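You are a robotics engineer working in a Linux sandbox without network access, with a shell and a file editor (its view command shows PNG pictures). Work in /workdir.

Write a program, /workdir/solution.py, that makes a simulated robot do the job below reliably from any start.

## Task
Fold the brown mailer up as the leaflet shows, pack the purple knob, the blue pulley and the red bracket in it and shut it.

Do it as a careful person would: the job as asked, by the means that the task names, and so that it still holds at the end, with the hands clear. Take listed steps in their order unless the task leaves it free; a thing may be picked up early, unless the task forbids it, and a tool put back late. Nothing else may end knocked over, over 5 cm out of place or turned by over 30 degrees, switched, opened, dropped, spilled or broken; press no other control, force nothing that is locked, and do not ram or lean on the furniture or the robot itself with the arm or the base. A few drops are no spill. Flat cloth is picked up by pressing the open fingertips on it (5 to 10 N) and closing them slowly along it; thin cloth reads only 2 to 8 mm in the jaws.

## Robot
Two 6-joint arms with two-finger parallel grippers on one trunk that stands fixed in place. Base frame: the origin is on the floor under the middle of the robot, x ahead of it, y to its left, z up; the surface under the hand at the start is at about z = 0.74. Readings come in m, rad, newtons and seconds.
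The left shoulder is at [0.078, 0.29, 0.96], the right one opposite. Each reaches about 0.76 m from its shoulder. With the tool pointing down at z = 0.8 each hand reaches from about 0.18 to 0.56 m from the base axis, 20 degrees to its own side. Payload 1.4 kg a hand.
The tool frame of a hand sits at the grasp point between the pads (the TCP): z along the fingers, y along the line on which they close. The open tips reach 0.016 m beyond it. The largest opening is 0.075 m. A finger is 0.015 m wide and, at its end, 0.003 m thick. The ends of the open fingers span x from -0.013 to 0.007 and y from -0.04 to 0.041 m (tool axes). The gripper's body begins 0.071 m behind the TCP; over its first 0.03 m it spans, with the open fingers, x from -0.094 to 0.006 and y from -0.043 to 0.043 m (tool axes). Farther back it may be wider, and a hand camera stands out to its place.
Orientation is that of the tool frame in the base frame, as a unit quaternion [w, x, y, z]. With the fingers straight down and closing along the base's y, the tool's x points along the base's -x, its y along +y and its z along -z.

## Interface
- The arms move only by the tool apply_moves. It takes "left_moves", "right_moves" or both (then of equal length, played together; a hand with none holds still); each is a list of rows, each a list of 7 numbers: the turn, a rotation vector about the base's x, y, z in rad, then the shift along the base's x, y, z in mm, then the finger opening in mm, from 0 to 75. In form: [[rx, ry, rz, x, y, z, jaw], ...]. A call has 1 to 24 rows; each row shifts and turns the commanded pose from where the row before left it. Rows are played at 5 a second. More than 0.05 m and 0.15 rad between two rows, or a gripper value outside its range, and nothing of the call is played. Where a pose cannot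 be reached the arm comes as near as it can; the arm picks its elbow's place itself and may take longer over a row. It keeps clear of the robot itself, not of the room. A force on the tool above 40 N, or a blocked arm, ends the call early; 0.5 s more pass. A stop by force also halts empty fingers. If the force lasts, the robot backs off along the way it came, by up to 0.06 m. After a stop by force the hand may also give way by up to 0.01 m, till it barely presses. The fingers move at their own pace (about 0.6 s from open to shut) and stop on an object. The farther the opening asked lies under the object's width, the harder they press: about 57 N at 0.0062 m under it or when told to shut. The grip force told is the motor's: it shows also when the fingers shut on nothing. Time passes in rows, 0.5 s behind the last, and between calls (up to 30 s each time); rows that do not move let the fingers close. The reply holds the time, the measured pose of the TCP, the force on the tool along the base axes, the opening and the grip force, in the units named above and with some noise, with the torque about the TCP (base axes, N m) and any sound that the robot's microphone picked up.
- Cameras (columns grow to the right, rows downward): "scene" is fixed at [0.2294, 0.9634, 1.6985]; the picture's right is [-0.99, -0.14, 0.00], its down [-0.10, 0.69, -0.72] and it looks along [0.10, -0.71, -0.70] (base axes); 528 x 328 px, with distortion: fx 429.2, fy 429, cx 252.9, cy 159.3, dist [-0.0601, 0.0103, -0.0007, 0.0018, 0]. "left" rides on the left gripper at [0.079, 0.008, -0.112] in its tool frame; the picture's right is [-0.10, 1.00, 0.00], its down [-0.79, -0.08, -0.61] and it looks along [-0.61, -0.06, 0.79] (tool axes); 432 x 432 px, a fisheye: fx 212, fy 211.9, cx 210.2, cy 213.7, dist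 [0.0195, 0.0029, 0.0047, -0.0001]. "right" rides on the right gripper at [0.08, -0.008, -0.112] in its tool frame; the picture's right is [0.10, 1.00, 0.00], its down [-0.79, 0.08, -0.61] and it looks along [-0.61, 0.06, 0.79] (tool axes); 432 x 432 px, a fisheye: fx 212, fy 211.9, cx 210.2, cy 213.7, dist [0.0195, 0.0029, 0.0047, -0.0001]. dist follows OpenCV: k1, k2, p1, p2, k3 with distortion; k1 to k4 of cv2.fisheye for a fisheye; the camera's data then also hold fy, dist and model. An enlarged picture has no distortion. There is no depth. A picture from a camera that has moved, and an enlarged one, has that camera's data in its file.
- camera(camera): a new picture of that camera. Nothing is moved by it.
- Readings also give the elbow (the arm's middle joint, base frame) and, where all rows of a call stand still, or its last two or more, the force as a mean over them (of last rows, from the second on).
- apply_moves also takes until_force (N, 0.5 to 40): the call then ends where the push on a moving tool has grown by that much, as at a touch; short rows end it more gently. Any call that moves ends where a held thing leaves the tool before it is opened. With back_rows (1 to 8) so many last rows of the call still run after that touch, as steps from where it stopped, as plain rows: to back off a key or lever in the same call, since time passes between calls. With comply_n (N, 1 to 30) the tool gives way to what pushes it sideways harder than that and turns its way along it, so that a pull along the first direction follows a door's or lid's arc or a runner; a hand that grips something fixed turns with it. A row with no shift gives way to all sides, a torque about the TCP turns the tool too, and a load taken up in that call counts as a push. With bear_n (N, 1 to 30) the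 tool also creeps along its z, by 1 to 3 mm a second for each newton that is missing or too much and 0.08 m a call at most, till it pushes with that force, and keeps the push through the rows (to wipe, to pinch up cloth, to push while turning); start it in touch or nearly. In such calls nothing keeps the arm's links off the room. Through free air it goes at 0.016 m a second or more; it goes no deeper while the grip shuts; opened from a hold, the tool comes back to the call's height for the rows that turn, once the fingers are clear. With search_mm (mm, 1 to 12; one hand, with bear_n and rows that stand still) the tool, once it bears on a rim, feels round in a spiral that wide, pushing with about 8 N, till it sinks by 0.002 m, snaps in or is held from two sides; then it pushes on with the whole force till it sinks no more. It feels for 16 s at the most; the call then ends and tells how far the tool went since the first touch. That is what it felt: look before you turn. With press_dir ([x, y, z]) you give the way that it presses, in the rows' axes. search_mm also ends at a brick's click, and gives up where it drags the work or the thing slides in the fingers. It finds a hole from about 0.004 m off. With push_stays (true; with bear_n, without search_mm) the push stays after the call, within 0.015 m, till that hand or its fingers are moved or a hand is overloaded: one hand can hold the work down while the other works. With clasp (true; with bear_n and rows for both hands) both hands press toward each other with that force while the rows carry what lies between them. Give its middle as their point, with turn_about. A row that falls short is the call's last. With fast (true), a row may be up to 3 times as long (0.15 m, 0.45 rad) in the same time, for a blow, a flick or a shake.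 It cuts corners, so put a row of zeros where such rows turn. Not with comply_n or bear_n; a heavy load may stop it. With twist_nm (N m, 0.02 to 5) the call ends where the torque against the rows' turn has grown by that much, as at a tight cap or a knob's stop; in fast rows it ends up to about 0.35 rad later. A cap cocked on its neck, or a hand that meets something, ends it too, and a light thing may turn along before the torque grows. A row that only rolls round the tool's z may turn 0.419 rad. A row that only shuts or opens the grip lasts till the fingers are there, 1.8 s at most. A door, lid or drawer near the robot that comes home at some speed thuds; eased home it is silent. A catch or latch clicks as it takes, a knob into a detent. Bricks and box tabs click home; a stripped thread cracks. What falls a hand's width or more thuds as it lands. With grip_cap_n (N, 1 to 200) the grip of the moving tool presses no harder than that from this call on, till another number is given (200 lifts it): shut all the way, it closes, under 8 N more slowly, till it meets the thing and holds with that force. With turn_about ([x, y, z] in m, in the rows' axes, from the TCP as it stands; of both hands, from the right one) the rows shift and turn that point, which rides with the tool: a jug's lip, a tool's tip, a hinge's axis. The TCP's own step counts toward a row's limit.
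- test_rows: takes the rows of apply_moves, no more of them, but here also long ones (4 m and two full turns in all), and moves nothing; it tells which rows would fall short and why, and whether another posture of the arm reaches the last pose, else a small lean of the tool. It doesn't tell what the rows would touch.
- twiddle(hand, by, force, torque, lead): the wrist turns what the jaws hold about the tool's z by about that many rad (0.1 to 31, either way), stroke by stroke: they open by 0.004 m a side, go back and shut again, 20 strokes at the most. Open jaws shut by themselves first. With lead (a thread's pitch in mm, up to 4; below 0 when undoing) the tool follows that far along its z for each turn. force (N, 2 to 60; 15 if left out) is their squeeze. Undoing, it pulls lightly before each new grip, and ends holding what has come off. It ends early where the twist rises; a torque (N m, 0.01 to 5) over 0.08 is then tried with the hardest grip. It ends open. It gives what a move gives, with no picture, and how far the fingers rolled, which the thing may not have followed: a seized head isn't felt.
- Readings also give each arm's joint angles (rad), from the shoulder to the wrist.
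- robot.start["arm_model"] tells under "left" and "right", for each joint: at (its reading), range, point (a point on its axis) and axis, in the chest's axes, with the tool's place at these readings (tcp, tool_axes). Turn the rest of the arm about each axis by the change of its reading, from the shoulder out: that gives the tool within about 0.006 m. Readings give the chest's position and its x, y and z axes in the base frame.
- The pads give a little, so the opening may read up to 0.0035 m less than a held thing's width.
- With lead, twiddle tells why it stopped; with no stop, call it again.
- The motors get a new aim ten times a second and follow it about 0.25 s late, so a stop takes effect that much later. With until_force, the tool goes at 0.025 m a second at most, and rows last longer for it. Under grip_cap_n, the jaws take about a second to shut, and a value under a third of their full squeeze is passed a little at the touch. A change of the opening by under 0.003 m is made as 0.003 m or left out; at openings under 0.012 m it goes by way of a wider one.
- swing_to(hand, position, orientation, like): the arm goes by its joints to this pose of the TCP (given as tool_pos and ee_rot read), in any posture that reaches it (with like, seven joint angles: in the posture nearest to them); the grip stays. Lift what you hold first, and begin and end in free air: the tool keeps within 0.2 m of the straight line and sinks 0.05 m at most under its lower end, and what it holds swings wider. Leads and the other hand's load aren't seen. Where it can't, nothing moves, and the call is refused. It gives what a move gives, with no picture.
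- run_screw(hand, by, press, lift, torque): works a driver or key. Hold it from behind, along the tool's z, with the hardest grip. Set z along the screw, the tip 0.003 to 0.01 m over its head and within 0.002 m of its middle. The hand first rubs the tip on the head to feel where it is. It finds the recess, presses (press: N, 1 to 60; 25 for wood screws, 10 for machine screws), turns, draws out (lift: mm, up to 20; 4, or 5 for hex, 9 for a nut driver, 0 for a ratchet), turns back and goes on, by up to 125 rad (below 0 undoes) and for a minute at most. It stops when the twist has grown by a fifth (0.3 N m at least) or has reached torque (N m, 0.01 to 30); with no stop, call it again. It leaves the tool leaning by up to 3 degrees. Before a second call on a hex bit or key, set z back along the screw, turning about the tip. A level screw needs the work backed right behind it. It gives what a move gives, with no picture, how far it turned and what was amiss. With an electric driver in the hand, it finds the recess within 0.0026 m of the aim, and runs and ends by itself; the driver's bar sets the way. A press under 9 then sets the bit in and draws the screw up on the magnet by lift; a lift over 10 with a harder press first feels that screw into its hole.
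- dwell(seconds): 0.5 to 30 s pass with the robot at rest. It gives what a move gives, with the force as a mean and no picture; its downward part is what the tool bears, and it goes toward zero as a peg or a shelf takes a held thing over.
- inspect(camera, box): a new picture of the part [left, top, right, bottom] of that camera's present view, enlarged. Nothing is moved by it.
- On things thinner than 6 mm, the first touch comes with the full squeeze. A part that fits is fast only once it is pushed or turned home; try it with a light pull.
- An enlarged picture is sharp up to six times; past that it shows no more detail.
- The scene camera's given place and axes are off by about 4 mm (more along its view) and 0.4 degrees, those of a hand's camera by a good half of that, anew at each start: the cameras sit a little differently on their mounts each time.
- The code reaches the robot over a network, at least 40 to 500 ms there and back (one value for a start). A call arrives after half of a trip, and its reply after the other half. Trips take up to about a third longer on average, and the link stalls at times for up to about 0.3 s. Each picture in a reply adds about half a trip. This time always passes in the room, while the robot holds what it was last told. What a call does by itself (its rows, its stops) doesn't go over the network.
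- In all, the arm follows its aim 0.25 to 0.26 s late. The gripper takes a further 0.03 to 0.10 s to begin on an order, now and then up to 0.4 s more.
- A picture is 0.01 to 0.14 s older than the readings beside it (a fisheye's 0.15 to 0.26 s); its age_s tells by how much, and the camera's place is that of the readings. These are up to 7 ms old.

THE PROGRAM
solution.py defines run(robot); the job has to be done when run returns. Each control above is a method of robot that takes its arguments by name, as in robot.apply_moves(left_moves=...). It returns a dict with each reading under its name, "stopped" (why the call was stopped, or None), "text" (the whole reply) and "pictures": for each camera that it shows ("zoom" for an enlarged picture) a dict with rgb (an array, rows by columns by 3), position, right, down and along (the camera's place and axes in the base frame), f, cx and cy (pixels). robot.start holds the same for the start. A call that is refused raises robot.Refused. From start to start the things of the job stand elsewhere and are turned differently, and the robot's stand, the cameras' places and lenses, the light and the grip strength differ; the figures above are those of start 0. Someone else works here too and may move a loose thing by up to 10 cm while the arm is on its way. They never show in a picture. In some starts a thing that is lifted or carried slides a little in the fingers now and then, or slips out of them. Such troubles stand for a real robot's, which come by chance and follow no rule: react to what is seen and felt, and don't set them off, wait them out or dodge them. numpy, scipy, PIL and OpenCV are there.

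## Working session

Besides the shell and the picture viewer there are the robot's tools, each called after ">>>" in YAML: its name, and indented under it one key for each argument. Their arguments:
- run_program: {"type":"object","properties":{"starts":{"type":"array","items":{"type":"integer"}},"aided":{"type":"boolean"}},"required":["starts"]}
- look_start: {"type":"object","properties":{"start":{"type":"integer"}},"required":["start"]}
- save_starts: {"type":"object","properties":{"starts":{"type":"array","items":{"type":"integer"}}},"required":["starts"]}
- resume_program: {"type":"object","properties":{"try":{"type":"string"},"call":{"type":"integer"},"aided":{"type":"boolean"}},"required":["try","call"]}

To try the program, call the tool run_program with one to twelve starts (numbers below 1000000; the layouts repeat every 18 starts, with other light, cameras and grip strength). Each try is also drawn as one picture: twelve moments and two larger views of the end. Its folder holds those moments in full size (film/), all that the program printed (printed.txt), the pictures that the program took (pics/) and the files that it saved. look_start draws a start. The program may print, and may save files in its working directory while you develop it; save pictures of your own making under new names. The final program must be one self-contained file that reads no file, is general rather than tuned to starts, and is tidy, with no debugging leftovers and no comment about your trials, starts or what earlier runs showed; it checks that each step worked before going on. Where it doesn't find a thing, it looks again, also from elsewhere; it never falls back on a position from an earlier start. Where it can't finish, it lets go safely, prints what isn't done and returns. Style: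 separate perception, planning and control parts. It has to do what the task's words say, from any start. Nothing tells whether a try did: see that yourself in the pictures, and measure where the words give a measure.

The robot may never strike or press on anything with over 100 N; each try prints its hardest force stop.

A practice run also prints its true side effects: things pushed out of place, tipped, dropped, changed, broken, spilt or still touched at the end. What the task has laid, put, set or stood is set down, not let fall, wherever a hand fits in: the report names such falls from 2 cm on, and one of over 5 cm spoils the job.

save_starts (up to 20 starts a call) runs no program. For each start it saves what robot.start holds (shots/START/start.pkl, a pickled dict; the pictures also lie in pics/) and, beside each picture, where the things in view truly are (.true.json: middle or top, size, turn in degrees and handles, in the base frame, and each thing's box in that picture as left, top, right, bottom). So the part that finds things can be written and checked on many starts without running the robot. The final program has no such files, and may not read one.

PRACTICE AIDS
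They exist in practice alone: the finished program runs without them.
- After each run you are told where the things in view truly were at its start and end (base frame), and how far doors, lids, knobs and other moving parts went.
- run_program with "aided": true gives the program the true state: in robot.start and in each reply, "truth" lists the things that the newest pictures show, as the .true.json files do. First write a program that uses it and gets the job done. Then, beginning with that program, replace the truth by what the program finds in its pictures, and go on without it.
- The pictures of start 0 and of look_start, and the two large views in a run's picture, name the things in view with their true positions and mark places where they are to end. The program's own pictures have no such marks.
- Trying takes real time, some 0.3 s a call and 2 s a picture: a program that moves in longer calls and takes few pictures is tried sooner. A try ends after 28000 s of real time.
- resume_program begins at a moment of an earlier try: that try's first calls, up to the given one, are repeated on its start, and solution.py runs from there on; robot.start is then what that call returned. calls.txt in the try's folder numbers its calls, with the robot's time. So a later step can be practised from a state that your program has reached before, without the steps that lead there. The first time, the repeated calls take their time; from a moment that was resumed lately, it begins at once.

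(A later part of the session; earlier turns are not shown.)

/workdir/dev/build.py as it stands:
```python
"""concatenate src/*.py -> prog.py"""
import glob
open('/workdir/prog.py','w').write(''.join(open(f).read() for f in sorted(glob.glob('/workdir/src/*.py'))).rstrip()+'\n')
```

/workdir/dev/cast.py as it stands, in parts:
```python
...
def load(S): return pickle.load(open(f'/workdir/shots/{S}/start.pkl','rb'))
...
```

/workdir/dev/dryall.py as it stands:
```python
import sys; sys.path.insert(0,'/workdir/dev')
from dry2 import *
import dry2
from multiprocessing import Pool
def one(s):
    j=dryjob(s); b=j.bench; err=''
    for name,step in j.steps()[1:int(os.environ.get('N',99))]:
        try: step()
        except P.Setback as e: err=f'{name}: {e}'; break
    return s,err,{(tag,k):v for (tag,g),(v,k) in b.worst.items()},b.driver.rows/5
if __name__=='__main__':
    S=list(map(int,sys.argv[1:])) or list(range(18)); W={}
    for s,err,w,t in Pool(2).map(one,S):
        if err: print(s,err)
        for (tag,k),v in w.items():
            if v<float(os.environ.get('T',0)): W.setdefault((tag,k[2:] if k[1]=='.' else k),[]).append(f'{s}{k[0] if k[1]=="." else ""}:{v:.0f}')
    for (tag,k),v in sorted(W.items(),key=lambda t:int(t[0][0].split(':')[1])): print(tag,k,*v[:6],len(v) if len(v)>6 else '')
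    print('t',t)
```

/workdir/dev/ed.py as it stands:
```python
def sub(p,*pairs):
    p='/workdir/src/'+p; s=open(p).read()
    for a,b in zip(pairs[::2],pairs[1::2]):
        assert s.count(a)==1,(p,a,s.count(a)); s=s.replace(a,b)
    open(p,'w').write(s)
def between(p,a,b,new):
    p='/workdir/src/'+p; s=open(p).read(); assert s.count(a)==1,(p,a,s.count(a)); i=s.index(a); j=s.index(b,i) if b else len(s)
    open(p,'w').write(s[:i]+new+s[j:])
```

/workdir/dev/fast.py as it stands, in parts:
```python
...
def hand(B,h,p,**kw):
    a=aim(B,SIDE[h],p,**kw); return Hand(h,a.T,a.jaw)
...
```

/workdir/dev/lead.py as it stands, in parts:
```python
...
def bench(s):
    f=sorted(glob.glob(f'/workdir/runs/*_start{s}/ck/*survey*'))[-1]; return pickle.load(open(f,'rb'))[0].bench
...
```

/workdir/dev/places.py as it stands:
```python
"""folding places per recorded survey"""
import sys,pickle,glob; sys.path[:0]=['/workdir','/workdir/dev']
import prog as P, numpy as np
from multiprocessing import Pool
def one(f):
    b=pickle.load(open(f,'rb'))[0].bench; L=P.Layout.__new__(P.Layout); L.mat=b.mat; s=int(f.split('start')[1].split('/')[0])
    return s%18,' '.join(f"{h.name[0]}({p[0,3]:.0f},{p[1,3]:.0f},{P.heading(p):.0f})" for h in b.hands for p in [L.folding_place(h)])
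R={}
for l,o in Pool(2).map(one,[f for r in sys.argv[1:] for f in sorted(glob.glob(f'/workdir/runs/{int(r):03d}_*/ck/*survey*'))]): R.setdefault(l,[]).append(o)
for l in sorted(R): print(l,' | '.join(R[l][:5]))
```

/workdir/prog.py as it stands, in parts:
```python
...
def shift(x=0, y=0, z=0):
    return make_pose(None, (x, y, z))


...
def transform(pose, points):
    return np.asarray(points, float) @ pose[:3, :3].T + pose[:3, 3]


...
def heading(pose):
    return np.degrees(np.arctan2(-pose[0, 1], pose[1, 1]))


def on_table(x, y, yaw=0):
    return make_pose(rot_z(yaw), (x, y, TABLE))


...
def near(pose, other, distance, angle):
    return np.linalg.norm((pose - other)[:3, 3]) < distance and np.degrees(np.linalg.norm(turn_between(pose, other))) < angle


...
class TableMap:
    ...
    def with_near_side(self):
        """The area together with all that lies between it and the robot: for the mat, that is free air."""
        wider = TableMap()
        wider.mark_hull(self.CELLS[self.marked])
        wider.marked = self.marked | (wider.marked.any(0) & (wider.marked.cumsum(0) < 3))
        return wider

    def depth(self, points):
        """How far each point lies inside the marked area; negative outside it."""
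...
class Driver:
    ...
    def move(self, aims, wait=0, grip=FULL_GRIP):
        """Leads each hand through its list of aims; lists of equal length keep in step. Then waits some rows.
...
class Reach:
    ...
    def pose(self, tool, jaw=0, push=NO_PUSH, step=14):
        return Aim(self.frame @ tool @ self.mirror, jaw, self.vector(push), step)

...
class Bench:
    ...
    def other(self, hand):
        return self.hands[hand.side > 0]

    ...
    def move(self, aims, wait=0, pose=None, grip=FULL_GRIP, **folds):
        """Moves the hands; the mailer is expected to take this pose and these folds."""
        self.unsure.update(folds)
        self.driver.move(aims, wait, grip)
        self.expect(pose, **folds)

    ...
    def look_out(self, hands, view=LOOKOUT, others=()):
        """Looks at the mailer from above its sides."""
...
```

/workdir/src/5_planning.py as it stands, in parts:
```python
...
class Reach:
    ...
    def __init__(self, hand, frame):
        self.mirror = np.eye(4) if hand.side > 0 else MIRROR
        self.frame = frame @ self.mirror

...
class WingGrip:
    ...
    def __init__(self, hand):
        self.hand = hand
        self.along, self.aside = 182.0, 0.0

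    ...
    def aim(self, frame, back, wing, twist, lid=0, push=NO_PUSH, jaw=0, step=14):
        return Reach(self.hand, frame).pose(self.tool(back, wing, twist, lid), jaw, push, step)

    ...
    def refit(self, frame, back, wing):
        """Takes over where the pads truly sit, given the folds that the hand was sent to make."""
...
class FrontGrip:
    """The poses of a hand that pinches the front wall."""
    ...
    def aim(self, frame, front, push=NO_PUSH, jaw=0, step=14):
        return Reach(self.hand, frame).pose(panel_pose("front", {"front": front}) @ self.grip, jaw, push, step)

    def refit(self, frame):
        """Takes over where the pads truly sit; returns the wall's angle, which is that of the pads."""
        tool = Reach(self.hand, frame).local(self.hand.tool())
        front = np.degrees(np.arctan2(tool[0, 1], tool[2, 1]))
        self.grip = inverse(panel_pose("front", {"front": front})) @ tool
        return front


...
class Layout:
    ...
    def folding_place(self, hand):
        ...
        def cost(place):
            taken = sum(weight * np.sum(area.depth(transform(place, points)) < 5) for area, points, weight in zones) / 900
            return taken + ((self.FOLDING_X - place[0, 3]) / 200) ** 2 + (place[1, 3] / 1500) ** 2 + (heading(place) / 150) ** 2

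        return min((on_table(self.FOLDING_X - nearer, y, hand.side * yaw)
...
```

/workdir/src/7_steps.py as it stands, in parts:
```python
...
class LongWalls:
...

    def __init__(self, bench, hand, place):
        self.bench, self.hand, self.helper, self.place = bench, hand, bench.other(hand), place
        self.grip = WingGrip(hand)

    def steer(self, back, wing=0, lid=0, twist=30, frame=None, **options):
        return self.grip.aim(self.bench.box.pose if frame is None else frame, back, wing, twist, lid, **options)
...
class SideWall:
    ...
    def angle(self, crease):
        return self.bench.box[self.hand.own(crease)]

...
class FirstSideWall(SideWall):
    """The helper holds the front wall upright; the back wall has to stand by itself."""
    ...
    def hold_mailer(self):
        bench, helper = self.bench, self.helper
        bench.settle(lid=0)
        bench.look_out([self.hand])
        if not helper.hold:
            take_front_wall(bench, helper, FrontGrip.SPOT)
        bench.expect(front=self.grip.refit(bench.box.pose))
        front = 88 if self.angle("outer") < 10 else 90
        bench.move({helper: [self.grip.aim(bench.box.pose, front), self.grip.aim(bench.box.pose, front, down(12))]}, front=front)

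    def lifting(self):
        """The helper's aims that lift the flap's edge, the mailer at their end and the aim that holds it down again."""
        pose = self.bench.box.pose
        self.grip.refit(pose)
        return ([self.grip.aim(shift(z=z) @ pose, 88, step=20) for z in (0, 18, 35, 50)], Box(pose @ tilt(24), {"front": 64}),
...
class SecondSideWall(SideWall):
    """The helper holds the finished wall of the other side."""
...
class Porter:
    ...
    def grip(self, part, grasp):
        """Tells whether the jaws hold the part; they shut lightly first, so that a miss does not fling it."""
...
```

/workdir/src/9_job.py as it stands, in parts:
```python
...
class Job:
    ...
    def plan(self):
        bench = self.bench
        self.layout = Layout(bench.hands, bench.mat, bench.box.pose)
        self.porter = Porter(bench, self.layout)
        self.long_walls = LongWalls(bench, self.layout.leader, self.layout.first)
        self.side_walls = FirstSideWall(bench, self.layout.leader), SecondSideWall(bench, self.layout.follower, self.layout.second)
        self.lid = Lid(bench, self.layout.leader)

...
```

```bash
cd /workdir && sed -n 420,720p src/7_steps.py
```

```text
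                       astride.but(jaw=15), reach.tip((-5, WALL_V, 24), turn)]}, wait=3)
    bench.confirm_hold(hand, "side wall", DOUBLE_WALL)


def slide_by_wall(bench, hand, place):
    """Slides the box by its finished wall on this hand's side, and keeps it pressed down there."""
    helper = bench.other(hand)
    if not hand.hold:
        bench.look_out([hand])
        take_side_wall(bench, hand)
    if helper.hold:
        bench.release(helper, 36, 60)
    start, grip = bench.box.pose, inverse(bench.box.pose) @ hand.aim.pose
    lookout = Reach(helper, start).pose(LOOKOUT, helper.aim.jaw, step=40)
    bench.move({helper: [lookout]})
    way = [shift(z=3) @ start, shift(z=3) @ place, place]
    bench.move({hand: [Aim(pose @ grip, step=16) for pose in way] + [Aim(place @ grip, push=down(10))],
                helper: [Reach(helper, place).pose(LOOKOUT, helper.aim.jaw, step=16)]}, pose=place)
    bench.look([helper])


class Porter:
    """Moves the parts: out of the way before the folding, and into the box after it."""

    GRIP_HEIGHT = 2

    def __init__(self, bench, layout):
        self.bench, self.layout = bench, layout
        self.packed, self.carried = [], None

    def others(self, part):
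        return [pose for name, pose in self.bench.parts.items() if name != part.name]

    def sight(self, part, hand, within):
        """Looks for a part round the place where it should be."""
        return find_part([self.bench.driver.picture(hand)], part, ONE_SIGHTING, self.bench.parts[part.name][:3, 3], within)

    def find_dropped(self):
        if self.carried:
            self.bench.parts[self.carried.name] = Survey(self.bench).search_part(self.carried)
            self.carried = None

    def choose_grasp(self, part, box):
        """The best grasp to which the robot finds the way clear, and that way down to where the hand looks."""
        bench, pose, refused = self.bench, self.bench.parts[part.name], []
        hand, room, place = self.layout.hand_for(pose), Room(bench.mat, self.others(part), box), pose[:3, 3]
        leans = Room.LEANS + ((-12,) if box is None else ())
        bench.come_forward(bench.other(hand))
        for _ in range(12):
            grasp = room.best_grasp(hand, place, grips_of(part, pose), leans, refused)[0]
            way = grasp.way_from(hand.aim, place, Room.HOVER, Room.OPENING, 40) + [grasp.aim(place, 70, Room.OPENING)]
            if bench.driver.is_clear(hand, way + [grasp.aim(place, 0, Room.OPENING, step=20)]):
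                return grasp, way
            refused.append(grasp)
        raise Setback(f"no hand gets at the {part.name}")

    def pick(self, part, box=None):
        """Takes the part from the table and returns the grasp."""
        bench = self.bench
        for _ in range(6):
            believed = bench.parts[part.name]
            grasp, way = self.choose_grasp(part, box)
            bench.move({grasp.hand: way}, wait=2)
            seen = self.sight(part, grasp.hand, 160)
            if seen is not None:
                bench.parts[part.name] = seen
                yaw, ahead = min(grips_of(part, seen), key=lambda grip: abs(grip[0] - grasp.yaw))
                if np.linalg.norm((seen - believed)[:3, 3]) < 15 and abs(yaw - grasp.yaw) < 20:
                    grasp = replace(grasp, yaw=yaw, ahead=ahead)
                    if self.grip(part, grasp):
                        return grasp
            bench.move({grasp.hand: [way[-2]]})
            if seen is None:
                bench.parts[part.name] = Survey(bench).search_part(part)
        raise Setback(f"the {part.name} cannot be taken")

    def grip(self, part, grasp):
        """Tells whether the jaws hold the part; they shut lightly first, so that a miss does not fling it."""
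        bench, hand, place = self.bench, grasp.hand, self.bench.parts[part.name][:3, 3]
        astride = grasp.aim(place, self.GRIP_HEIGHT, Room.OPENING, step=8)
        bench.move({hand: [grasp.aim(place, 35, Room.OPENING), astride]}, wait=1)
        bench.move({hand: [astride.but(jaw=0)]}, wait=6, grip=10)
        if not A_PART[0] < hand.width < A_PART[1]:
            bench.move({hand: [astride, astride, grasp.aim(place, 35, Room.OPENING)]})
            return False
        bench.move({hand: [hand.aim]}, wait=2)
        self.carried = part
        bench.confirm_hold(hand, part.name, A_PART)
        return True

    def set_down(self, part, grasp, place, yaw, floor=0):
        """Lowers the held part until it stands, opens the jaws a little, leaves and looks where it is."""
        bench, hand = self.bench, grasp.hand
        height = floor + self.GRIP_HEIGHT
        bench.move({hand: [grasp.aim(place, height + 22, step=14), grasp.aim(place, height, step=6),
                           grasp.aim(place, height, push=down(4))]}, wait=1)
        opened = grasp.aim(place, height, hand.width + 9)
        hand.hold = None
        bench.move({hand: [opened.but(jaw=0), opened, opened, grasp.aim(place, 40, opened.jaw, step=12),
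                           grasp.aim(place, Room.HOVER, opened.jaw)]}, wait=2)
        bench.parts[part.name] = on_table(*place[:2], yaw)
        seen = self.sight(part, hand, 80)
        if seen is not None:
            bench.parts[part.name], self.carried = seen, None

    def clear_the_way(self):
        self.find_dropped()
        for part in PARTS * 2:
            if self.layout.in_the_way(part, self.bench.parts[part.name]):
                self.put_aside(part)
                self.find_dropped()

    def put_aside(self, part):
        bench = self.bench
        grasp = self.pick(part)
        origin = bench.parts[part.name]
        spot, setting = self.layout.waiting_place(grasp, origin[:3, 3], self.others(part))
        for height in (Room(bench.mat).carrying_height(origin[:3, 3], spot), Room.HOVER):
            lifted = grasp.aim(origin[:3, 3], height, step=14)
            way = [lifted] + setting.way_from(lifted, spot, height, step=20)
            if bench.driver.is_clear(grasp.hand, way):
                break
        bench.move({grasp.hand: way})
        self.set_down(part, setting, spot, heading(origin) + setting.yaw - grasp.yaw)

    def is_inside(self, part):
        u, v, _ = transform(inverse(self.bench.box.pose), self.bench.parts[part.name][:3, 3])
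        return abs(u) < BACK_U and abs(v) < WING_V

    def pack_all(self):
        self.find_dropped()
        for part in PARTS[len(self.packed):]:
            if not self.is_inside(part):
                self.put_in(part)
                self.find_dropped()
            if not self.is_inside(part):
                raise Setback(f"the {part.name} did not land in the box")
            self.packed.append(part)

    def put_in(self, part):
        bench = self.bench
        bench.move({hand: [beside_box(hand, bench.box.pose, Room.OPENING)] for hand in bench.hands})
        grasp = self.pick(part, bench.box.pose)
        hand, helper, origin = grasp.hand, bench.other(grasp.hand), bench.parts[part.name]
        bench.move({hand: [grasp.aim(origin[:3, 3], Room.HOVER, step=14), beside_box(hand, bench.box.pose)]})
        bench.look_out([helper])
        placing, place = packing_grasp(grasp, bench.box.pose, part.slot)
        bench.move({helper: [beside_box(helper, bench.box.pose, Room.OPENING)]})
        bench.move({hand: [placing.aim(place - 6 * bench.box.pose[:3, 0], 80, step=20)]})
        self.set_down(part, placing, place, heading(origin) + placing.yaw - grasp.yaw, CARD)
        bench.move({hand: [beside_box(hand, bench.box.pose, hand.aim.jaw)]})


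class Lid:
    """Bends the tuck flap and the wings in and shuts the lid with the tuck flap held back."""

    HELD_TUCK = 122

    def __init__(self, bench, hand):
        self.bench, self.hand, self.helper = bench, hand, bench.other(hand)
        self.bent = set()

    def stance(self):
        return {crease: self.bench.box[crease] for crease in ("back", "lid")}

    def hold_lid(self):
        bench, hand, reach = self.bench, self.hand, self.bench.reach(self.hand)
        turn = square_attitude(86, 0, 48)
        tool = make_pose(turn, transform(panel_pose("lid", self.stance()), [LID_U + 85, 66, CARD / 2]) - turn @ PAD_MIDDLE)
        astride = reach.pose(tool, 50, step=20)
        off = astride.backed_off(75)
        bench.move({hand: [reach.beside(off, (-70, 40, 0)), reach.beside(off, (0, 25, 0)), astride]})
        bench.move({hand: [astride.but(jaw=12), astride.but(jaw=0), astride.but(jaw=0), reach.pose(tool, push=down(7))]}, wait=2)
        bench.confirm_hold(hand, "lid", ONE_CARD)

    def bend(self, hand, aims, **options):
        """Moves one hand while the other, which holds the box, pushes against it."""
        holder = self.bench.other(hand)
        self.bench.move({hand: aims, holder: [holder.aim.but(push=holder.aim.push + 0.8 * (hand.aim.push - aim.push)) for aim in aims]},
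                        **options)

    def bend_tuck(self, hand):
        bench, reach = self.bench, self.bench.reach(hand)

        def push(angle, force=0, jaw=50, gap=0):
            folds = {**self.stance(), "tuck": angle}
            turn = square_attitude(np.interp(angle, [0, 90], [80, 74]), np.interp(angle, [0, 20, 50], [10, 8, 0]),
                                   np.interp(angle, [0, 40, 90, 130], [40, 34, 20, 18]))
            tool = behind("tuck", folds, (TUCK_U + 44, 18), turn, jaw, 1, gap)
            return reach.pose(tool, jaw, force * panel_pose("tuck", folds)[:3, 2], 12)

        first, last = push(0, gap=14), push(70)
        bench.move({hand: [reach.beside(first, (-90, 110, 30)), reach.beside(first, (0, 110, 30)), first.but(step=25)]})
        self.bend(hand, [push(0), push(8, 4.5), push(18, 6), push(30, 6), push(44, 6), push(58, 6), push(72, 6), push(86, 5.5),
                         push(100, 5), push(114, 4.5, 44), push(126, 4, 38)], wait=2, tuck=126)
        bench.driver.dwell(6)
        self.bend(hand, [push(110, 2, 44), push(90, 1), last, reach.beside(last, (0, 90, 20))], tuck=76)

    def bend_wing(self, hand):
        bench, reach = self.bench, self.bench.reach(hand)

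        def push(angle, force=0, jaw=60, gap=0):
            folds = {**self.stance(), "wing": angle}
            turn = square_attitude(84, np.interp(angle, [90, 150], [-2, -9]), np.interp(angle, [90, 150], [54, 56]))
            lever = np.interp(angle, [0, 18, 44, 72, 120, 138], [38, 36, 32, 30, 30, 34])
            tool = behind("wing", folds, (LID_U + 56, WING_V + lever), turn, jaw, 1, gap)
            return reach.pose(tool, jaw, force * panel_pose("wing", folds)[:3, 2], 12)

        first, last = push(0, gap=14), push(90)
        bench.move({hand: [reach.beside(first, (-10, 50, 40)), reach.beside(first, (0, 40, 20)), first.but(step=25)]})
        self.bend(hand, [push(0), push(8, 2.8), push(18, 4), push(30, 4.2), push(44, 4.4), push(58, 4.4), push(72, 4.4), push(86, 4.2),
                         push(103, 3.8), push(120, 3.4, 50), push(138, 2, 36), push(150, 1, 26), push(160, 0, 18)],
                  wait=2, **hand.own_folds(wing=160))
        bench.driver.dwell(6)
        self.bend(hand, [push(140, 1, 34), push(115, 1, 50), last, reach.beside(last, (0, 40, 15))], **hand.own_folds(wing=94))

    def bend_in(self, hand, flap, bend, view, enough):
        """Bends a flap until a look shows that it stays in."""
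        bench = self.bench
        for _ in range(3):
            bend(hand)
            bench.look_out([hand])
            if view is not LOOKOUT:
                bench.expect(**{flap: bench.box[flap]})
                bench.look_out([hand], view)
                bench.move({hand: [bench.reach(hand).pose(LOOKOUT, hand.aim.jaw, step=40)]})
            if bench.box[flap] > enough:
                self.bent.add(flap)
                return
        raise Setback(f"a flap of the lid does not stay bent on the {hand.name} side")

    def bend_flaps(self):
        """The lid can be held only beside a wing that is still flat; after that the front wall is held."""
        bench, hand, helper = self.bench, self.hand, self.helper
        bench.look_out(bench.hands)
        if "tuck" not in self.bent:
            self.hold_lid()
            bench.look([helper])
            self.bend_in(helper, "tuck", self.bend_tuck, LOOKOUT, 55)
        for bender in (helper, hand):
            holder = bench.other(bender)
            if bender.own("wing") not in self.bent:
                if not holder.hold:
                    take_front_wall(bench, holder, 30)
                self.bend_in(bender, bender.own("wing"), self.bend_wing, PAST_WING, 84)
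                bench.release(holder, 50, 75 if holder.hold.thing == "lid" else 50)
                bench.look_out(bench.hands)

    def on_lid(self, angle, force=0, jaw=62, lean=0, gap=0):
        folds = {"back": self.bench.box["back"], "lid": angle}
        tool = behind("lid", folds, (LID_U + 84, -10), square_attitude(-90, lean, 26), jaw, 1, gap)
        return self.bench.reach(self.helper).pose(tool, jaw, down(force), 8)

    def lower(self):
        """Leads the tuck flap in behind the front wall, bent no farther than it needs: its spring keeps the lid shut."""
        bench, hand = self.bench, self.helper
        reach, back, lid, tuck = bench.reach(hand), bench.box["back"], bench.box["lid"], bench.box["tuck"]

        def cage(lid_angle, tuck_angle, lean, depth, force=0, jaw=None):
            tool, jaw = cage_pose(back, lid_angle, tuck_angle, lean, depth, jaw)
            return reach.pose(tool, jaw, down(force), 10)

        def force(lid_angle):
            """A crease that has been bent before yields lightly as far as it was bent."""
            return np.interp(lid_angle, [14, 60], [7, 3]) * (1 if lid < 8 else ramp(lid_angle, lid, 2.2 * lid))

        first = cage(lid, tuck, 0, 24, jaw=32)
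        bench.move({self.hand: [bench.reach(self.hand).pose(viewing((-110, 380, 220), (20, 0, 80)), step=40)],
                    hand: [reach.beside(first, (-110, 60, 20)), reach.beside(first, (-60, 10, 35)), reach.beside(first, (0, 0, 25))]})
        bench.move({hand: [first, cage(lid + 2, 100, 0, 25, force(lid + 2), 32), cage(lid + 5, self.HELD_TUCK, 0, 30, force(lid + 5))]},
                   tuck=self.HELD_TUCK + 8)
        closing = [cage(angle, self.HELD_TUCK, lean, 30, force(angle)) for angle, lean
                   in ((14, 0), (24, -2), (36, -8), (48, -16), (60, -24), (70, -30), (76, -33)) if angle > min(lid + 5, 70)]
        bench.move({hand: closing}, wait=2, lid=72)
        if hand.tip_error()[2] > 12:
            bench.move({hand: [aim.eased() for aim in closing[::-1]] + [first, reach.beside(first, (0, 0, 25))]}, lid=20, tuck=85)
            self.bent -= {"wing", "wing_r"}
            raise Setback("a wing has met the top of its wall")
        bench.move({hand: [self.on_lid(76, 3, 50, -18), self.on_lid(77, 4)]}, lid=77, tuck=100)

    def press_home(self, seconds):
        bench, hand = self.bench, self.helper
        bench.move({hand: [self.on_lid(83, 5), self.on_lid(90, 6), self.on_lid(91, 14)]}, lid=91, tuck=92)
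        bench.driver.dwell(seconds)
        bench.move({hand: [self.on_lid(91), self.on_lid(91, gap=50)]})
        bench.look_out(bench.hands)
        if bench.box["lid"] < 85.5:
            raise Setback("the lid does not stay shut")

    def close(self):
        bench = self.bench
        if bench.box["lid"] < 70:
            self.bend_flaps()
            self.lower()
            self.press_home(10)
        else:
            bench.move({self.helper: [self.on_lid(bench.box["lid"], gap=50).but(step=30), self.on_lid(bench.box["lid"])]})
            self.press_home(30)
```

```bash
cd /workdir && time python3 dev/places.py 66 67 68 73
```

```text
0 l(395,0,-0) r(395,80,-0) | l(395,0,-0) r(395,65,-0) | l(395,0,-0) r(395,65,-0)
1 l(395,-100,-0) r(395,0,-0)
2 l(395,-145,-0) r(395,-35,-0)
3 l(395,-60,-0) r(395,25,-0) | l(395,-45,-0) r(395,25,-0) | l(395,-60,-0) r(395,25,-0)
4 l(395,-45,-0) r(395,20,-0) | l(395,-85,-0) r(395,20,-5) | l(395,-65,-0) r(395,5,-0)
5 l(395,-140,-0) r(395,-30,-0) | l(395,-145,-0) r(395,-35,-0) | l(395,-140,-0) r(395,-30,-0) | l(395,-125,-0) r(395,-15,-0)
6 l(395,-20,-0) r(395,65,-0) | l(395,0,-0) r(395,65,-0)
7 l(395,-100,-0) r(395,0,-0) | l(395,-100,-0) r(395,0,-0) | l(395,-85,-0) r(395,0,-0)
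8 l(395,-85,-0) r(395,20,-0) | l(395,-80,-0) r(395,30,-5) | l(395,-80,-0) r(395,20,-0)
9 l(395,0,-0) r(395,80,-0) | l(395,0,-0) r(395,65,-0)
10 l(395,15,-0) r(395,125,-0)
11 l(395,-85,-0) r(395,0,-0) | l(395,-85,-0) r(395,0,-0) | l(395,-85,-0) r(395,0,-0)
12 l(395,-60,-0) r(395,20,-0) | l(395,-70,-0) r(395,40,-0)
13 l(395,-105,-0) r(395,-5,-5) | l(395,-120,-0) r(395,-15,-5) | l(395,-105,-0) r(395,-5,-5)
14 l(395,0,-0) r(395,80,-0)
15 l(395,95,-0) r(380,180,-5) | l(395,80,-0) r(380,180,-5) | l(395,95,-0) r(380,65,-5) | l(395,95,-0) r(380,175,-5) | l(395,95,-0) r(395,55,-5)
16 l(395,0,-0) r(395,85,-5) | l(395,0,-0) r(395,70,-5) | l(395,-5,-0) r(395,75,-5) | l(395,0,-0) r(395,75,-5)
17 l(395,-105,-0) r(395,0,-0) | l(395,-120,-0) r(395,-10,-0)
real	0m10.046s
user	0m16.807s
sys	0m0.206s
```

```bash
cd /workdir && cat > dev/pc.py <<'EOF'
import sys,pickle,glob; sys.path[:0]=['/workdir','/workdir/dev']
import prog as P, numpy as np
for r in sys.argv[2:]:
  for f in sorted(glob.glob(f'/workdir/runs/{int(r):03d}_*/ck/*survey*')):
    s=int(f.split('start')[1].split('/')[0])
    if s%18!=int(sys.argv[1]): continue
    b=pickle.load(open(f,'rb'))[0].bench; hand=b.hands[1]; mat=b.mat
    def zone(us, vs): return np.array([(u, hand.side * v, 0) for u in range(*us, 15) for v in range(*vs, 10)])
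    free=mat.with_near_side()
    zones = ((mat, zone((-90, 91), (-240, 231)), 1), (free, zone((-90, 91), (240, 351)), 1),(free, zone((105, 136), (60, 251)), 2), (free, zone((150, 196), (130, 251)), 0.5))
    print(s, 'box',b.box.pose[:2,3].round())
    for x in (395,380):
        print(' ',x,' '.join(f"{y}:"+'/'.join(str(int(np.sum(a.depth(P.transform(P.on_table(x,y,-5),p))<5))) for a,p,w in zones) for y in range(40,181,20)))
EOF
python3 dev/pc.py 15 66 67 68 73
```

```text
15 box [247. 263.]
  395 40:52/0/17/24 60:38/0/21/25 80:26/0/27/25 100:18/0/33/25 120:13/0/39/25 140:10/0/39/30 160:5/3/32/36 180:1/7/25/42
  380 40:54/0/19/22 60:38/0/20/22 80:24/0/25/21 100:15/0/30/23 120:7/0/34/26 140:4/0/32/29 160:2/1/26/32 180:0/3/19/36
33 box [246. 248.]
  395 40:37/0/17/24 60:25/0/22/22 80:17/0/27/23 100:12/0/33/23 120:10/0/33/27 140:5/3/30/33 160:1/7/26/39 180:0/8/22/46
  380 40:38/0/15/22 60:24/0/19/20 80:15/0/24/20 100:7/0/28/23 120:4/0/26/26 140:2/1/24/29 160:0/3/19/35 180:0/3/13/41
51 box [239. 269.]
  395 40:41/0/9/21 60:27/0/13/23 80:16/0/19/24 100:8/0/23/24 120:5/0/26/25 140:3/0/28/29 160:1/0/26/34 180:0/0/25/40
  380 40:47/0/3/20 60:32/0/5/21 80:19/0/10/23 100:10/0/14/22 120:4/0/17/25 140:1/0/18/26 160:0/0/16/29 180:0/0/14/36
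530601 box [252. 256.]
  395 40:44/0/16/27 60:33/0/20/29 80:21/0/26/28 100:11/0/30/28 120:6/0/32/28 140:4/0/32/30 160:2/2/27/35 180:0/4/21/42
  380 40:50/0/15/26 60:37/0/17/25 80:23/0/21/26 100:12/0/23/26 120:4/0/24/28 140:1/0/24/27 160:0/0/22/29 180:0/0/14/36
898035 box [249. 257.]
  395 40:44/0/8/14 60:33/0/12/14 80:21/0/18/14 100:11/0/23/16 120:6/0/28/21 140:4/0/30/29 160:2/2/27/35 180:0/4/21/42
  380 40:50/0/9/11 60:37/0/11/10 80:23/0/15/11 100:12/0/18/13 120:4/0/21/20 140:1/0/22/25 160:0/0/22/29 180:0/0/14/36
```

```bash
cd /workdir && python3 - <<'EOF'
import sys; sys.path.insert(0,'dev')
from ed import *
sub('5_planning.py','''            return taken + ((self.FOLDING_X - place[0, 3]) / 200) ** 2 + (place[1, 3] / 1500) ** 2 + (heading(place) / 150) ** 2
''','''            x, y = place[:2, 3]
            awkward = [(self.FOLDING_X - x) / 220, y / 1500, max(0, -hand.side * y - 90) / 350, heading(place) / 150]
            return taken + np.sum(np.square(awkward))
''')
EOF
python3 dev/build.py && python3 dev/places.py 66 67 68 73
```

```text
0 l(395,0,-0) r(395,80,-0) | l(395,0,-0) r(395,65,-0) | l(395,0,-0) r(395,65,-0)
1 l(395,-100,-0) r(395,0,-0)
2 l(395,-145,-0) r(395,-35,-0)
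3 l(395,-60,-0) r(395,25,-0) | l(395,-45,-0) r(395,25,-0) | l(395,-60,-0) r(395,25,-0)
4 l(395,-45,-0) r(395,20,-0) | l(395,-85,-0) r(395,20,-5) | l(395,-65,-0) r(395,5,-0)
5 l(395,-140,-0) r(395,-30,-0) | l(395,-145,-0) r(395,-35,-0) | l(395,-135,5) r(395,-30,-0) | l(395,-125,-0) r(395,-15,-0)
6 l(395,-20,-0) r(395,65,-0) | l(395,0,-0) r(395,65,-0)
7 l(395,-100,-0) r(395,0,-0) | l(395,-100,-0) r(395,0,-0) | l(395,-85,-0) r(395,0,-0)
8 l(395,-85,-0) r(395,20,-0) | l(395,-80,-0) r(395,30,-5) | l(395,-80,-0) r(395,20,-0)
9 l(395,0,-0) r(395,80,-0) | l(395,0,-0) r(395,65,-0)
10 l(395,15,-0) r(395,125,-0)
11 l(395,-85,-0) r(395,0,-0) | l(395,-85,-0) r(395,0,-0) | l(395,-85,-0) r(395,0,-0)
12 l(395,-60,-0) r(395,20,-0) | l(395,-70,-0) r(395,40,-0)
13 l(395,-105,-0) r(395,-5,-5) | l(395,-100,-0) r(395,-15,-5) | l(395,-95,-0) r(395,-5,-5)
14 l(395,0,-0) r(395,80,-0)
15 l(380,110,-0) r(380,75,-5) | l(380,90,-0) r(380,55,-5) | l(395,95,-0) r(380,65,-5) | l(395,95,-0) r(380,100,-5) | l(395,95,-0) r(380,85,-5)
16 l(395,0,-0) r(395,85,-5) | l(395,0,-0) r(395,70,-5) | l(395,-5,-0) r(395,75,-5) | l(395,0,-0) r(395,75,-5)
17 l(395,-105,-0) r(395,0,-0) | l(395,-115,5) r(395,-10,-0)
```

```bash
cd /workdir && python3 - <<'EOF'
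import sys; sys.path.insert(0,'dev')
from ed import *
sub('7_steps.py','''    def __init__(self, bench, hand):
        self.bench, self.hand, self.helper = bench, hand, bench.other(hand)
        self.clicks_before_rolling = None
''','''    def __init__(self, bench, hand, place):
        self.bench, self.hand, self.helper, self.place = bench, hand, bench.other(hand), place
        self.clicks_before_rolling = None
''','''    def __init__(self, bench, hand):
        super().__init__(bench, hand)
        self.grip = FrontGrip(self.helper)
''','''    def __init__(self, bench, hand, place):
        super().__init__(bench, hand, place)
        self.grip = FrontGrip(self.helper)
''','''    def __init__(self, bench, hand, place):
        super().__init__(bench, hand)
        self.place = place

''','','''        front = 88 if self.angle("outer") < 10 else 90
        bench.move({helper: [self.grip.aim(bench.box.pose, front), self''','''        front = 88 if self.angle("outer") < 10 else 90
        if not near(bench.box.pose, self.place, 12, 5):
            way = [shift(z=2) @ bench.box.pose, shift(z=2) @ self.place, self.place]
            bench.move({helper: [self.grip.aim(pose, front) for pose in way]}, pose=self.place, front=front)
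            bench.look_out([self.hand])
            self.grip.refit(bench.box.pose)
        bench.move({helper: [self.grip.aim(bench.box.pose, front), self''')
sub('9_job.py','''        self.side_walls = FirstSideWall(bench, self.layout.leader), SecondSideWall(bench, self.layout.follower, self.layout.second)
''','''        self.side_walls = (FirstSideWall(bench, self.layout.leader, self.layout.first),
                           SecondSideWall(bench, self.layout.follower, self.layout.second))
''')
EOF
python3 dev/build.py && grep -n "FirstSideWall(\|SecondSideWall(" dev/*.py | head; sed -n 125,150p src/5_planning.py; T=-1 python3 dev/dryall.py 2>&1 | tail -40; cat solution.py; cat dev/har.py
```

```text
        radii = [np.hypot(point[0] - BACK_U, point[2] - CARD / 2) for point in (true, planned)]
        self.along += np.clip(radii[0] - radii[1], -6, 6)
        self.aside += np.clip(true[1] - planned[1], -12, 12)


class FrontGrip:
    """The poses of a hand that pinches the front wall."""

    SPOT = 70

    def __init__(self, hand, v=SPOT):
        self.hand = hand
        turn = rot_y(-90) @ square_attitude(-90, 0, 22)
        self.grip = make_pose(turn, [-92, v, CARD / 2] - turn @ PAD_MIDDLE)

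    def aim(self, frame, front, push=NO_PUSH, jaw=0, step=14):
        return Reach(self.hand, frame).pose(panel_pose("front", {"front": front}) @ self.grip, jaw, push, step)

    def refit(self, frame):
        """Takes over where the pads truly sit; returns the wall's angle, which is that of the pads."""
        tool = Reach(self.hand, frame).local(self.hand.tool())
        front = np.degrees(np.arctan2(tool[0, 1], tool[2, 1]))
        self.grip = inverse(panel_pose("front", {"front": front})) @ tool
        return front


pry_wing:1625 lean 15r:-4 
pry_wing:1636 lean 12r:-5 15r:-10 
pry_wing:1641 lean 12r:-6 15r:-13 
pry_wing:1644 lean 12r:-6 15r:-10 
pry_wing:1644 gear 15r:-14 
pick:2078 plat 16r:-5 
grip:2096 plat 15l:-12 16r:-5 
grip:2097 gear 2r:-9 13r:-4 
grip:2097 plat 15l:-9 
grip:2101 gear 2r:-9 
grip:2101 plat 15l:-6 
set_down:2110 gear 2r:-5 13r:-3 
set_down:2114 gear 2r:-9 13r:-1 
put_aside:2138 plat 3r:-3 15l:-8 
put_in:2160 gear 2r:-2 13r:-3 
t 666.8
import sys
sys.path.insert(0,'/workdir/dev')
import har
def run(robot): har.go(robot)
"""dev harness: runs prog.py's Job with a trace and checkpoints"""
import sys,os,pickle,time,traceback,numpy as np
sys.path[:0]=['/workdir','/workdir/dev']
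import prog as P
TRACE=[]; S=dict(calls=0,t=0,chunk=0,truth=None,reply=None)
class Spy:
    def __init__(s,robot): s._r=robot; s.start=robot.start; s.Refused=robot.Refused
    def __getattr__(s,name):
        f=getattr(s._r,name)
        def call(**kw):
            S['calls']+=1; n=S['calls']
            if n<=S.get('upto',0):
                name0,kw0,r=pickle.load(open(f"{S['from']}/rec/{n:04d}.pkl",'rb'))
                assert name0==name,(n,name0,name)
                for k in kw:
                    if k.endswith('_moves') and name=='apply_moves' and (np.shape(kw[k])!=np.shape(kw0.get(k)) or np.abs(np.subtract(kw[k],kw0[k])).max()>0.3): print('replay differs at',n,where())
                kw=kw0
                if isinstance(r,str): record(n,name,kw,r); raise s.Refused(r)
            else:
                try: r=f(**kw)
                except s.Refused as e: record(n,name,kw,str(e)); note(name,'REFUSED',e); raise
            record(n,name,kw,r)
            if 't' in r: S['t']=r['t']; S['reply']=r
            if 'truth' in r: S['truth']=r['truth']
            if name=='camera': TRACE.append(dict(kind='raw',call=S['calls'],camera=kw['camera'],data=r['pictures'][kw['camera']],truth=r.get('truth')))
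            if name!='camera' and (r.get('stopped') or r.get('heard') or 'fall short' in r['text']):
                note(name,'stop',r.get('stopped'),'heard',r.get('heard'),r['text'][:400] if name=='test_rows' else '')
            return r
        return call
def record(n,name,kw,r):
    os.makedirs('rec',exist_ok=True)
    pickle.dump((name,kw,r if name=='camera' or isinstance(r,str) else {k:v for k,v in r.items() if k!='pictures'}),open(f'rec/{n:04d}.pkl','wb'))
def where():
    f=sys._getframe(2)
    while f.f_code.co_name in('move','bend','release','look_out','look','_look','_move'): f=f.f_back
    return f'{f.f_code.co_name}:{f.f_lineno}'
def note(*a): TRACE.append(dict(kind='note',call=S['calls'],t=S['t'],text=' '.join(map(str,a))))
def snap(kind,tag,b,**kw):
    r=S['reply'] or {}
    TRACE.append(dict(kind=kind,tag=tag,call=S['calls'],t=S['t'],cpu=time.process_time(),box=(b.box.pose,dict(b.box.folds)),parts=dict(b.parts),truth=S['truth'],
        hands={h.name:dict(tool=h.tool(),aim=h.aim.pose,jaw=h.aim.jaw,push=h.aim.push,width=h.width,hold=h.hold and h.hold.thing,joints=h.joints,camera=h.arm.camera(h.joints),force=r.get(h.name+'_wrist_force')) for h in b.hands},**kw))
_move0,_look0=P.Bench.move,P.Bench.look
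def _move(b,aims,*a,**k):
    tag=where()
    try: _move0(b,aims,*a,**k)
    finally: snap('move',tag,b,moved=[h.name for h in aims])
def _look(b,hands,*a,**k):
    tag=where(); guess=(b.box.pose,dict(b.box.folds))
    try: return _look0(b,hands,*a,**k)
    finally: snap('look',tag,b,guess=guess,eyes=[h.name for h in hands],fit=S.pop('fit',None))
_refit0=P.refit_box
def _refit(*a,**k):
    s=_refit0(*a,**k); f=(s.hits,s.agreement,a[2],{k:12 if k in a[4] else 5 for k in a[3]}); S['fit']=max(f,S.get('fit',f),key=lambda t:t[0]*t[1]); return s
P.Bench.move,P.Bench.look,P.refit_box=_move,_look,_refit
def flush():
    if TRACE: os.makedirs('tr',exist_ok=True); pickle.dump(TRACE,open(f"tr/{S['calls']:04d}.pkl",'wb')); TRACE.clear()
def checkpoint(job,name):
    d=job.bench.driver; r=d.robot; d.robot=None; os.makedirs('ck',exist_ok=True)
    pickle.dump((job,S['calls']),open(f"ck/{S['calls']:04d}_{name}.pkl",'wb')); d.robot=r; flush()
def go(robot,ck=None,until=None,fix=None,attempts=None,at=None):
    """at=(RUN,START,CALL): replay from the last checkpoint before CALL with recorded replies, then go on live"""
    spy=Spy(robot)
    import glob,shutil
    if at:
        d=glob.glob(f'/workdir/runs/{at[0]:03d}_*start{at[1]}')[0]; S['from']=d; S['upto']=at[2]
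        c=max(x for x in glob.glob(d+'/ck/*.pkl') if int(os.path.basename(x)[:4])<=at[2]); ck=c[len('/workdir/runs/'):]
        os.makedirs('ck',exist_ok=True); shutil.copy(c,'ck/')
    if ck:
        job,S['calls']=pickle.load(open(glob.glob(f'/workdir/runs/{ck}*')[0],'rb')); job.bench.driver.robot=spy
        if fix: fix(job)
    else: job=P.Job(spy)
    if attempts: P.Job.ATTEMPTS=attempts
    attempt0,recover0=P.Job.attempt,P.Job.recover
    class Halt(Exception): pass
    def attempt(self,name,step):
        ok=attempt0(self,name,step); note('STEP',name,ok); snap('step',name,self.bench)
        if ok:
            self.done+=1; checkpoint(self,step.__name__); self.done-=1
        if step.__name__==until: raise Halt
        return ok
    def recover(self):
        note('SETBACK',repr(sys.exc_info()[1])); flush(); return recover0(self)
    P.Job.attempt,P.Job.recover=attempt,recover
    try: job.run()
    except Halt: pass
    except Exception: note('CRASH',traceback.format_exc()); print(traceback.format_exc()[-500:])
    finally: flush(); print('t',S['t'],'calls',S['calls'],'cpu',round(time.process_time()))
```

```bash
cd /workdir && cp prog.py dev/prog_076.py && python3 -c "
import random
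random.seed(76)
print([18*random.randrange(100,55000)+l for l in (15,15,10,2,14,5,12,13,3,9,17,16)])"
```

```text
[438927, 548295, 461440, 237782, 352130, 64049, 495030, 281749, 334011, 357327, 889613, 518722]
```

>>> run_program:
  starts: [438927,548295,461440,237782,352130,64049,495030,281749,334011,357327,889613,518722]
  aided: true

```text
start 438927: the program ran to its end; ended at 839 s after 506 calls; force stops 0; side effects: none; picture: runs/076_start438927/film.png
truly, at the start (base frame, m): brown mailer middle [0.252, 0.252, 0.741], turned -72.0 degrees; purple knob middle [0.203, 0.532, 0.75], turned 65.0 degrees; brown mailer inside top [0.256, 0.253, 0.743], turned -72.0 degrees; blue pulley middle [0.42, 0.09, 0.75], turned 65.0 degrees; red bracket middle [0.35, -0.079, 0.75], turned 15.0 degrees; brown mailer left outer wall middle [0.213, 0.373, 0.741], turned to 0.0 degrees (shut 90.0, open 0.0); brown mailer right inner wall middle [0.31, 0.069, 0.741], turned to 0.0 degrees (shut 90.0, open 0.0); brown mailer left wall top middle [0.203, 0.404, 0.741], turned to 0.0 degrees (shut 90.0, open 0.0); brown mailer left back ear middle [0.3, 0.396, 0.741], turned to 0.0 degrees (shut 90.0, open 0.0); brown mailer right wall top middle [0.301, 0.1, 0.741], turned to 0.0 degrees (shut 90.0, open 0.0); brown mailer back wall middle [0.338, 0.279, 0.741], turned to -0.0 degrees (shut 90.0, open 0.0); brown mailer left inner wall middle [0.194, 0.435, 0.741], turned to 0.0 degrees (shut 90.0, open 0.0); brown mailer right front ear middle [0.204, 0.108, 0.741], turned to -0.0 degrees (shut 90.0, open 0.0); brown mailer right outer wall middle [0.291, 0.13, 0.741], turned to 0.0 degrees (shut 90.0, open 0.0); brown mailer front wall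 middle [0.166, 0.224, 0.741], turned to 0.0 degrees (shut 90.0, open 0.0); brown mailer left lid wing middle [0.391, 0.41, 0.741], turned to 0.0 degrees (shut 90.0, open 0.0)
truly, at the end (base frame, m): brown mailer left wall top middle [0.37, 0.14, 0.8], turned to 80.5 degrees (shut 90.0, open 0.0); brown mailer right wall top middle [0.387, -0.049, 0.8], turned to 82.2 degrees (shut 90.0, open 0.0); brown mailer left lid wing middle [0.37, 0.132, 0.776], turned to 89.0 degrees (shut 90.0, open 0.0); brown mailer right lid wing middle [0.386, -0.04, 0.776], turned to 92.5 degrees (shut 90.0, open 0.0); brown mailer left outer wall middle [0.369, 0.143, 0.771], turned to 89.6 degrees (shut 90.0, open 0.0); brown mailer left inner wall middle [0.37, 0.136, 0.772], turned to 98.6 degrees (shut 90.0, open 0.0); brown mailer right outer wall middle [0.388, -0.053, 0.771], turned to 89.6 degrees (shut 90.0, open 0.0); brown mailer right inner wall middle [0.387, -0.046, 0.772], turned to 97.1 degrees (shut 90.0, open 0.0); brown mailer lid middle [0.379, 0.045, 0.797], turned to 90.9 degrees (shut 90.0, open 0.0); brown mailer front wall middle [0.317, 0.04, 0.77], turned to 89.2 degrees (shut 90.0, open 0.0); brown mailer tuck flap middle [0.32, 0.04, 0.769], turned to 88.7 degrees (shut 90.0, open 0.0); brown mailer back wall middle [0.439, 0.051, 0.771], turned to 91.2 degrees (shut 90.0, open 0.0); crank middle [0.508, -0.002, 0.766], turned 129.0 degrees; bearing plate middle [0.528, -0.14, 0.744], turned -48.0 degrees; spacer tube middle [0.57, -0.066, 0.763], turned -45.0 degrees; spool pinion middle [0.546, 0.057, 0.774], turned -45.0 degrees
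truly, parts that move: brown mailer left outer wall turns from 90 (shut) to 0 (open) degrees: 0 at the start, 0 to 90.4 on the way, 89.6 at the end; brown mailer right inner wall turns from 90 (shut) to 0 (open) degrees: 0 at the start, 0 to 111.2 on the way, 97.1 at the end; brown mailer left wall top turns from 90 (shut) to 0 (open) degrees: 0 at the start, 0 to 98.7 on the way, 80.5 at the end; brown mailer left back ear turns from 90 (shut) to 0 (open) degrees: 0 at the start, -27.8 to 162.9 on the way, 89.6 at the end; brown mailer right wall top turns from 90 (shut) to 0 (open) degrees: 0 at the start, 0 to 98.2 on the way, 82.2 at the end; brown mailer back wall turns from 90 (shut) to 0 (open) degrees: -0 at the start, -0 to 147.8 on the way, 91.2 at the end; brown mailer left inner wall turns from 90 (shut) to 0 (open) degrees: 0 at the start, 0 to 109.7 on the way, 98.6 at the end; brown mailer right front ear turns from 90 (shut) to 0 (open) degrees: -0 at the start, -0 to 159 on the way, 89.5 at the end
t 838.5 calls 506 cpu 45

start 548295: the program ran to its end; ended at 787 s after 510 calls; force stops 0; side effects: none; picture: runs/076_start548295/film.png
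truly, at the start (base frame, m): brown mailer middle [0.252, 0.252, 0.741], turned -72.0 degrees; purple knob middle [0.203, 0.532, 0.75], turned 65.0 degrees; brown mailer inside top [0.256, 0.253, 0.743], turned -72.0 degrees; blue pulley middle [0.42, 0.09, 0.75], turned 65.0 degrees; red bracket middle [0.35, -0.079, 0.75], turned 15.0 degrees; brown mailer left back ear middle [0.3, 0.396, 0.741], turned to 0.0 degrees (shut 90.0, open 0.0); brown mailer right inner wall middle [0.31, 0.069, 0.741], turned to 0.0 degrees (shut 90.0, open 0.0); brown mailer back wall middle [0.338, 0.279, 0.741], turned to -0.0 degrees (shut 90.0, open 0.0); brown mailer left outer wall middle [0.213, 0.373, 0.741], turned to 0.0 degrees (shut 90.0, open 0.0); brown mailer left lid wing middle [0.391, 0.41, 0.741], turned to 0.0 degrees (shut 90.0, open 0.0); brown mailer right wall top middle [0.301, 0.1, 0.741], turned to 0.0 degrees (shut 90.0, open 0.0); brown mailer left wall top middle [0.203, 0.404, 0.741], turned to 0.0 degrees (shut 90.0, open 0.0); brown mailer lid middle [0.423, 0.306, 0.741], turned to -0.0 degrees (shut 90.0, open 0.0); brown mailer right front ear middle [0.204, 0.108, 0.741], turned to -0.0 degrees (shut 90.0, open 0.0); brown mailer right outer wall middle [0.291, 0.13, 0.741], turned to 0.0 degrees (shut 90.0, open 0.0); brown mailer left inner wall middle [0.194, 0.435, 0.741], turned to 0.0 degrees (shut 90.0, open 0.0)
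truly, at the end (base frame, m): brown mailer left wall top middle [0.366, 0.141, 0.8], turned to 80.4 degrees (shut 90.0, open 0.0); brown mailer right wall top middle [0.384, -0.049, 0.8], turned to 81.8 degrees (shut 90.0, open 0.0); brown mailer left lid wing middle [0.367, 0.132, 0.776], turned to 92.8 degrees (shut 90.0, open 0.0); brown mailer left inner wall middle [0.366, 0.137, 0.772], turned to 98.8 degrees (shut 90.0, open 0.0); brown mailer left outer wall middle [0.366, 0.144, 0.771], turned to 89.6 degrees (shut 90.0, open 0.0); brown mailer right lid wing middle [0.383, -0.039, 0.776], turned to 93.8 degrees (shut 90.0, open 0.0); brown mailer right outer wall middle [0.384, -0.052, 0.771], turned to 89.6 degrees (shut 90.0, open 0.0); brown mailer right inner wall middle [0.384, -0.045, 0.772], turned to 97.4 degrees (shut 90.0, open 0.0); brown mailer lid middle [0.375, 0.046, 0.797], turned to 90.9 degrees (shut 90.0, open 0.0); brown mailer front wall middle [0.313, 0.04, 0.77], turned to 89.2 degrees (shut 90.0, open 0.0); brown mailer tuck flap middle [0.316, 0.04, 0.769], turned to 88.7 degrees (shut 90.0, open 0.0); brown mailer back wall middle [0.436, 0.052, 0.771], turned to 91.3 degrees (shut 90.0, open 0.0); crank middle [0.509, -0.001, 0.766], turned 124.0 degrees; bearing plate middle [0.526, -0.141, 0.744], turned -46.0 degrees; spacer tube middle [0.57, -0.066, 0.763], turned -45.0 degrees; spool pinion middle [0.546, 0.057, 0.774], turned -45.0 degrees
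truly, parts that move: brown mailer left back ear turns from 90 (shut) to 0 (open) degrees: 0 at the start, -26.8 to 162.9 on the way, 89.6 at the end; brown mailer right inner wall turns from 90 (shut) to 0 (open) degrees: 0 at the start, -0.6 to 111.9 on the way, 97.4 at the end; brown mailer back wall turns from 90 (shut) to 0 (open) degrees: -0 at the start, -0 to 147.2 on the way, 91.3 at the end; brown mailer left outer wall turns from 90 (shut) to 0 (open) degrees: 0 at the start, 0 to 90 on the way, 89.6 at the end; brown mailer left lid wing turns from 90 (shut) to 0 (open) degrees: 0 at the start, 0 to 157.1 on the way, 92.8 at the end; brown mailer right wall top turns from 90 (shut) to 0 (open) degrees: 0 at the start, -0.8 to 98.9 on the way, 81.8 at the end; brown mailer left wall top turns from 90 (shut) to 0 (open) degrees: 0 at the start, 0 to 98.3 on the way, 80.4 at the end; brown mailer lid turns from 90 (shut) to 0 (open) degrees: -0 at the start, -3.7 to 91 on the way, 90.9 at the end
t 786.0 calls 510 cpu 45

start 461440: the program ran to its end; ended at 752 s after 523 calls; force stops 0; side effects: none; picture: runs/076_start461440/film.png
truly, at the start (base frame, m): brown mailer middle [0.277, 0.174, 0.741], turned -85.0 degrees; purple knob middle [0.406, 0.378, 0.75], turned -165.0 degrees; brown mailer inside top [0.281, 0.174, 0.743], turned -85.0 degrees; blue pulley middle [0.563, -0.015, 0.75], turned 131.0 degrees; red bracket middle [0.371, -0.174, 0.75], turned 1.0 degrees; brown mailer right inner wall middle [0.292, -0.017, 0.741], turned to 0.0 degrees (shut 90.0, open 0.0); brown mailer right wall top middle [0.29, 0.015, 0.741], turned to 0.0 degrees (shut 90.0, open 0.0); brown mailer right outer wall middle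 [0.287, 0.047, 0.741], turned to 0.0 degrees (shut 90.0, open 0.0); brown mailer right front ear middle [0.198, 0.045, 0.741], turned to -0.0 degrees (shut 90.0, open 0.0); brown mailer right back ear middle [0.376, 0.059, 0.741], turned to 0.0 degrees (shut 90.0, open 0.0); brown mailer left outer wall middle [0.266, 0.301, 0.741], turned to 0.0 degrees (shut 90.0, open 0.0); brown mailer left wall top middle [0.264, 0.333, 0.741], turned to 0.0 degrees (shut 90.0, open 0.0); brown mailer left back ear middle [0.356, 0.303, 0.741], turned to 0.0 degrees (shut 90.0, open 0.0); brown mailer left inner wall middle [0.261, 0.365, 0.741], turned to 0.0 degrees (shut 90.0, open 0.0); brown mailer left front ear middle [0.178, 0.289, 0.741], turned to -0.0 degrees (shut 90.0, open 0.0); brown mailer back wall middle [0.367, 0.181, 0.741], turned to -0.0 degrees (shut 90.0, open 0.0)
truly, at the end (base frame, m): brown mailer left wall top middle [0.344, 0.15, 0.8], turned to 80.5 degrees (shut 90.0, open 0.0); brown mailer right wall top middle [0.36, -0.04, 0.8], turned to 81.6 degrees (shut 90.0, open 0.0); brown mailer left lid wing middle [0.344, 0.141, 0.776], turned to 91.9 degrees (shut 90.0, open 0.0); brown mailer right lid wing middle [0.359, -0.031, 0.776], turned to 91.6 degrees (shut 90.0, open 0.0); brown mailer left inner wall middle [0.344, 0.146, 0.772], turned to 98.7 degrees (shut 90.0, open 0.0); brown mailer left outer wall middle [0.343, 0.154, 0.771], turned to 89.6 degrees (shut 90.0, open 0.0); brown mailer right outer wall middle [0.36, -0.043, 0.771], turned to 89.6 degrees (shut 90.0, open 0.0); brown mailer right inner wall middle [0.359, -0.036, 0.772], turned to 97.6 degrees (shut 90.0, open 0.0); brown mailer lid middle [0.352, 0.055, 0.797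], turned to 90.9 degrees (shut 90.0, open 0.0); brown mailer front wall middle [0.29, 0.05, 0.77], turned to 89.3 degrees (shut 90.0, open 0.0); brown mailer tuck flap middle [0.293, 0.05, 0.77], turned to 88.7 degrees (shut 90.0, open 0.0); brown mailer back wall middle [0.412, 0.06, 0.771], turned to 91.1 degrees (shut 90.0, open 0.0); crank middle [0.356, -0.26, 0.766], turned 90.0 degrees; spool pinion middle [0.426, -0.246, 0.774], turned -90.0 degrees; crank gear middle [0.426, -0.316, 0.783], turned -90.0 degrees; gear holder middle [0.393, -0.321, 0.747], turned -90.0 degrees
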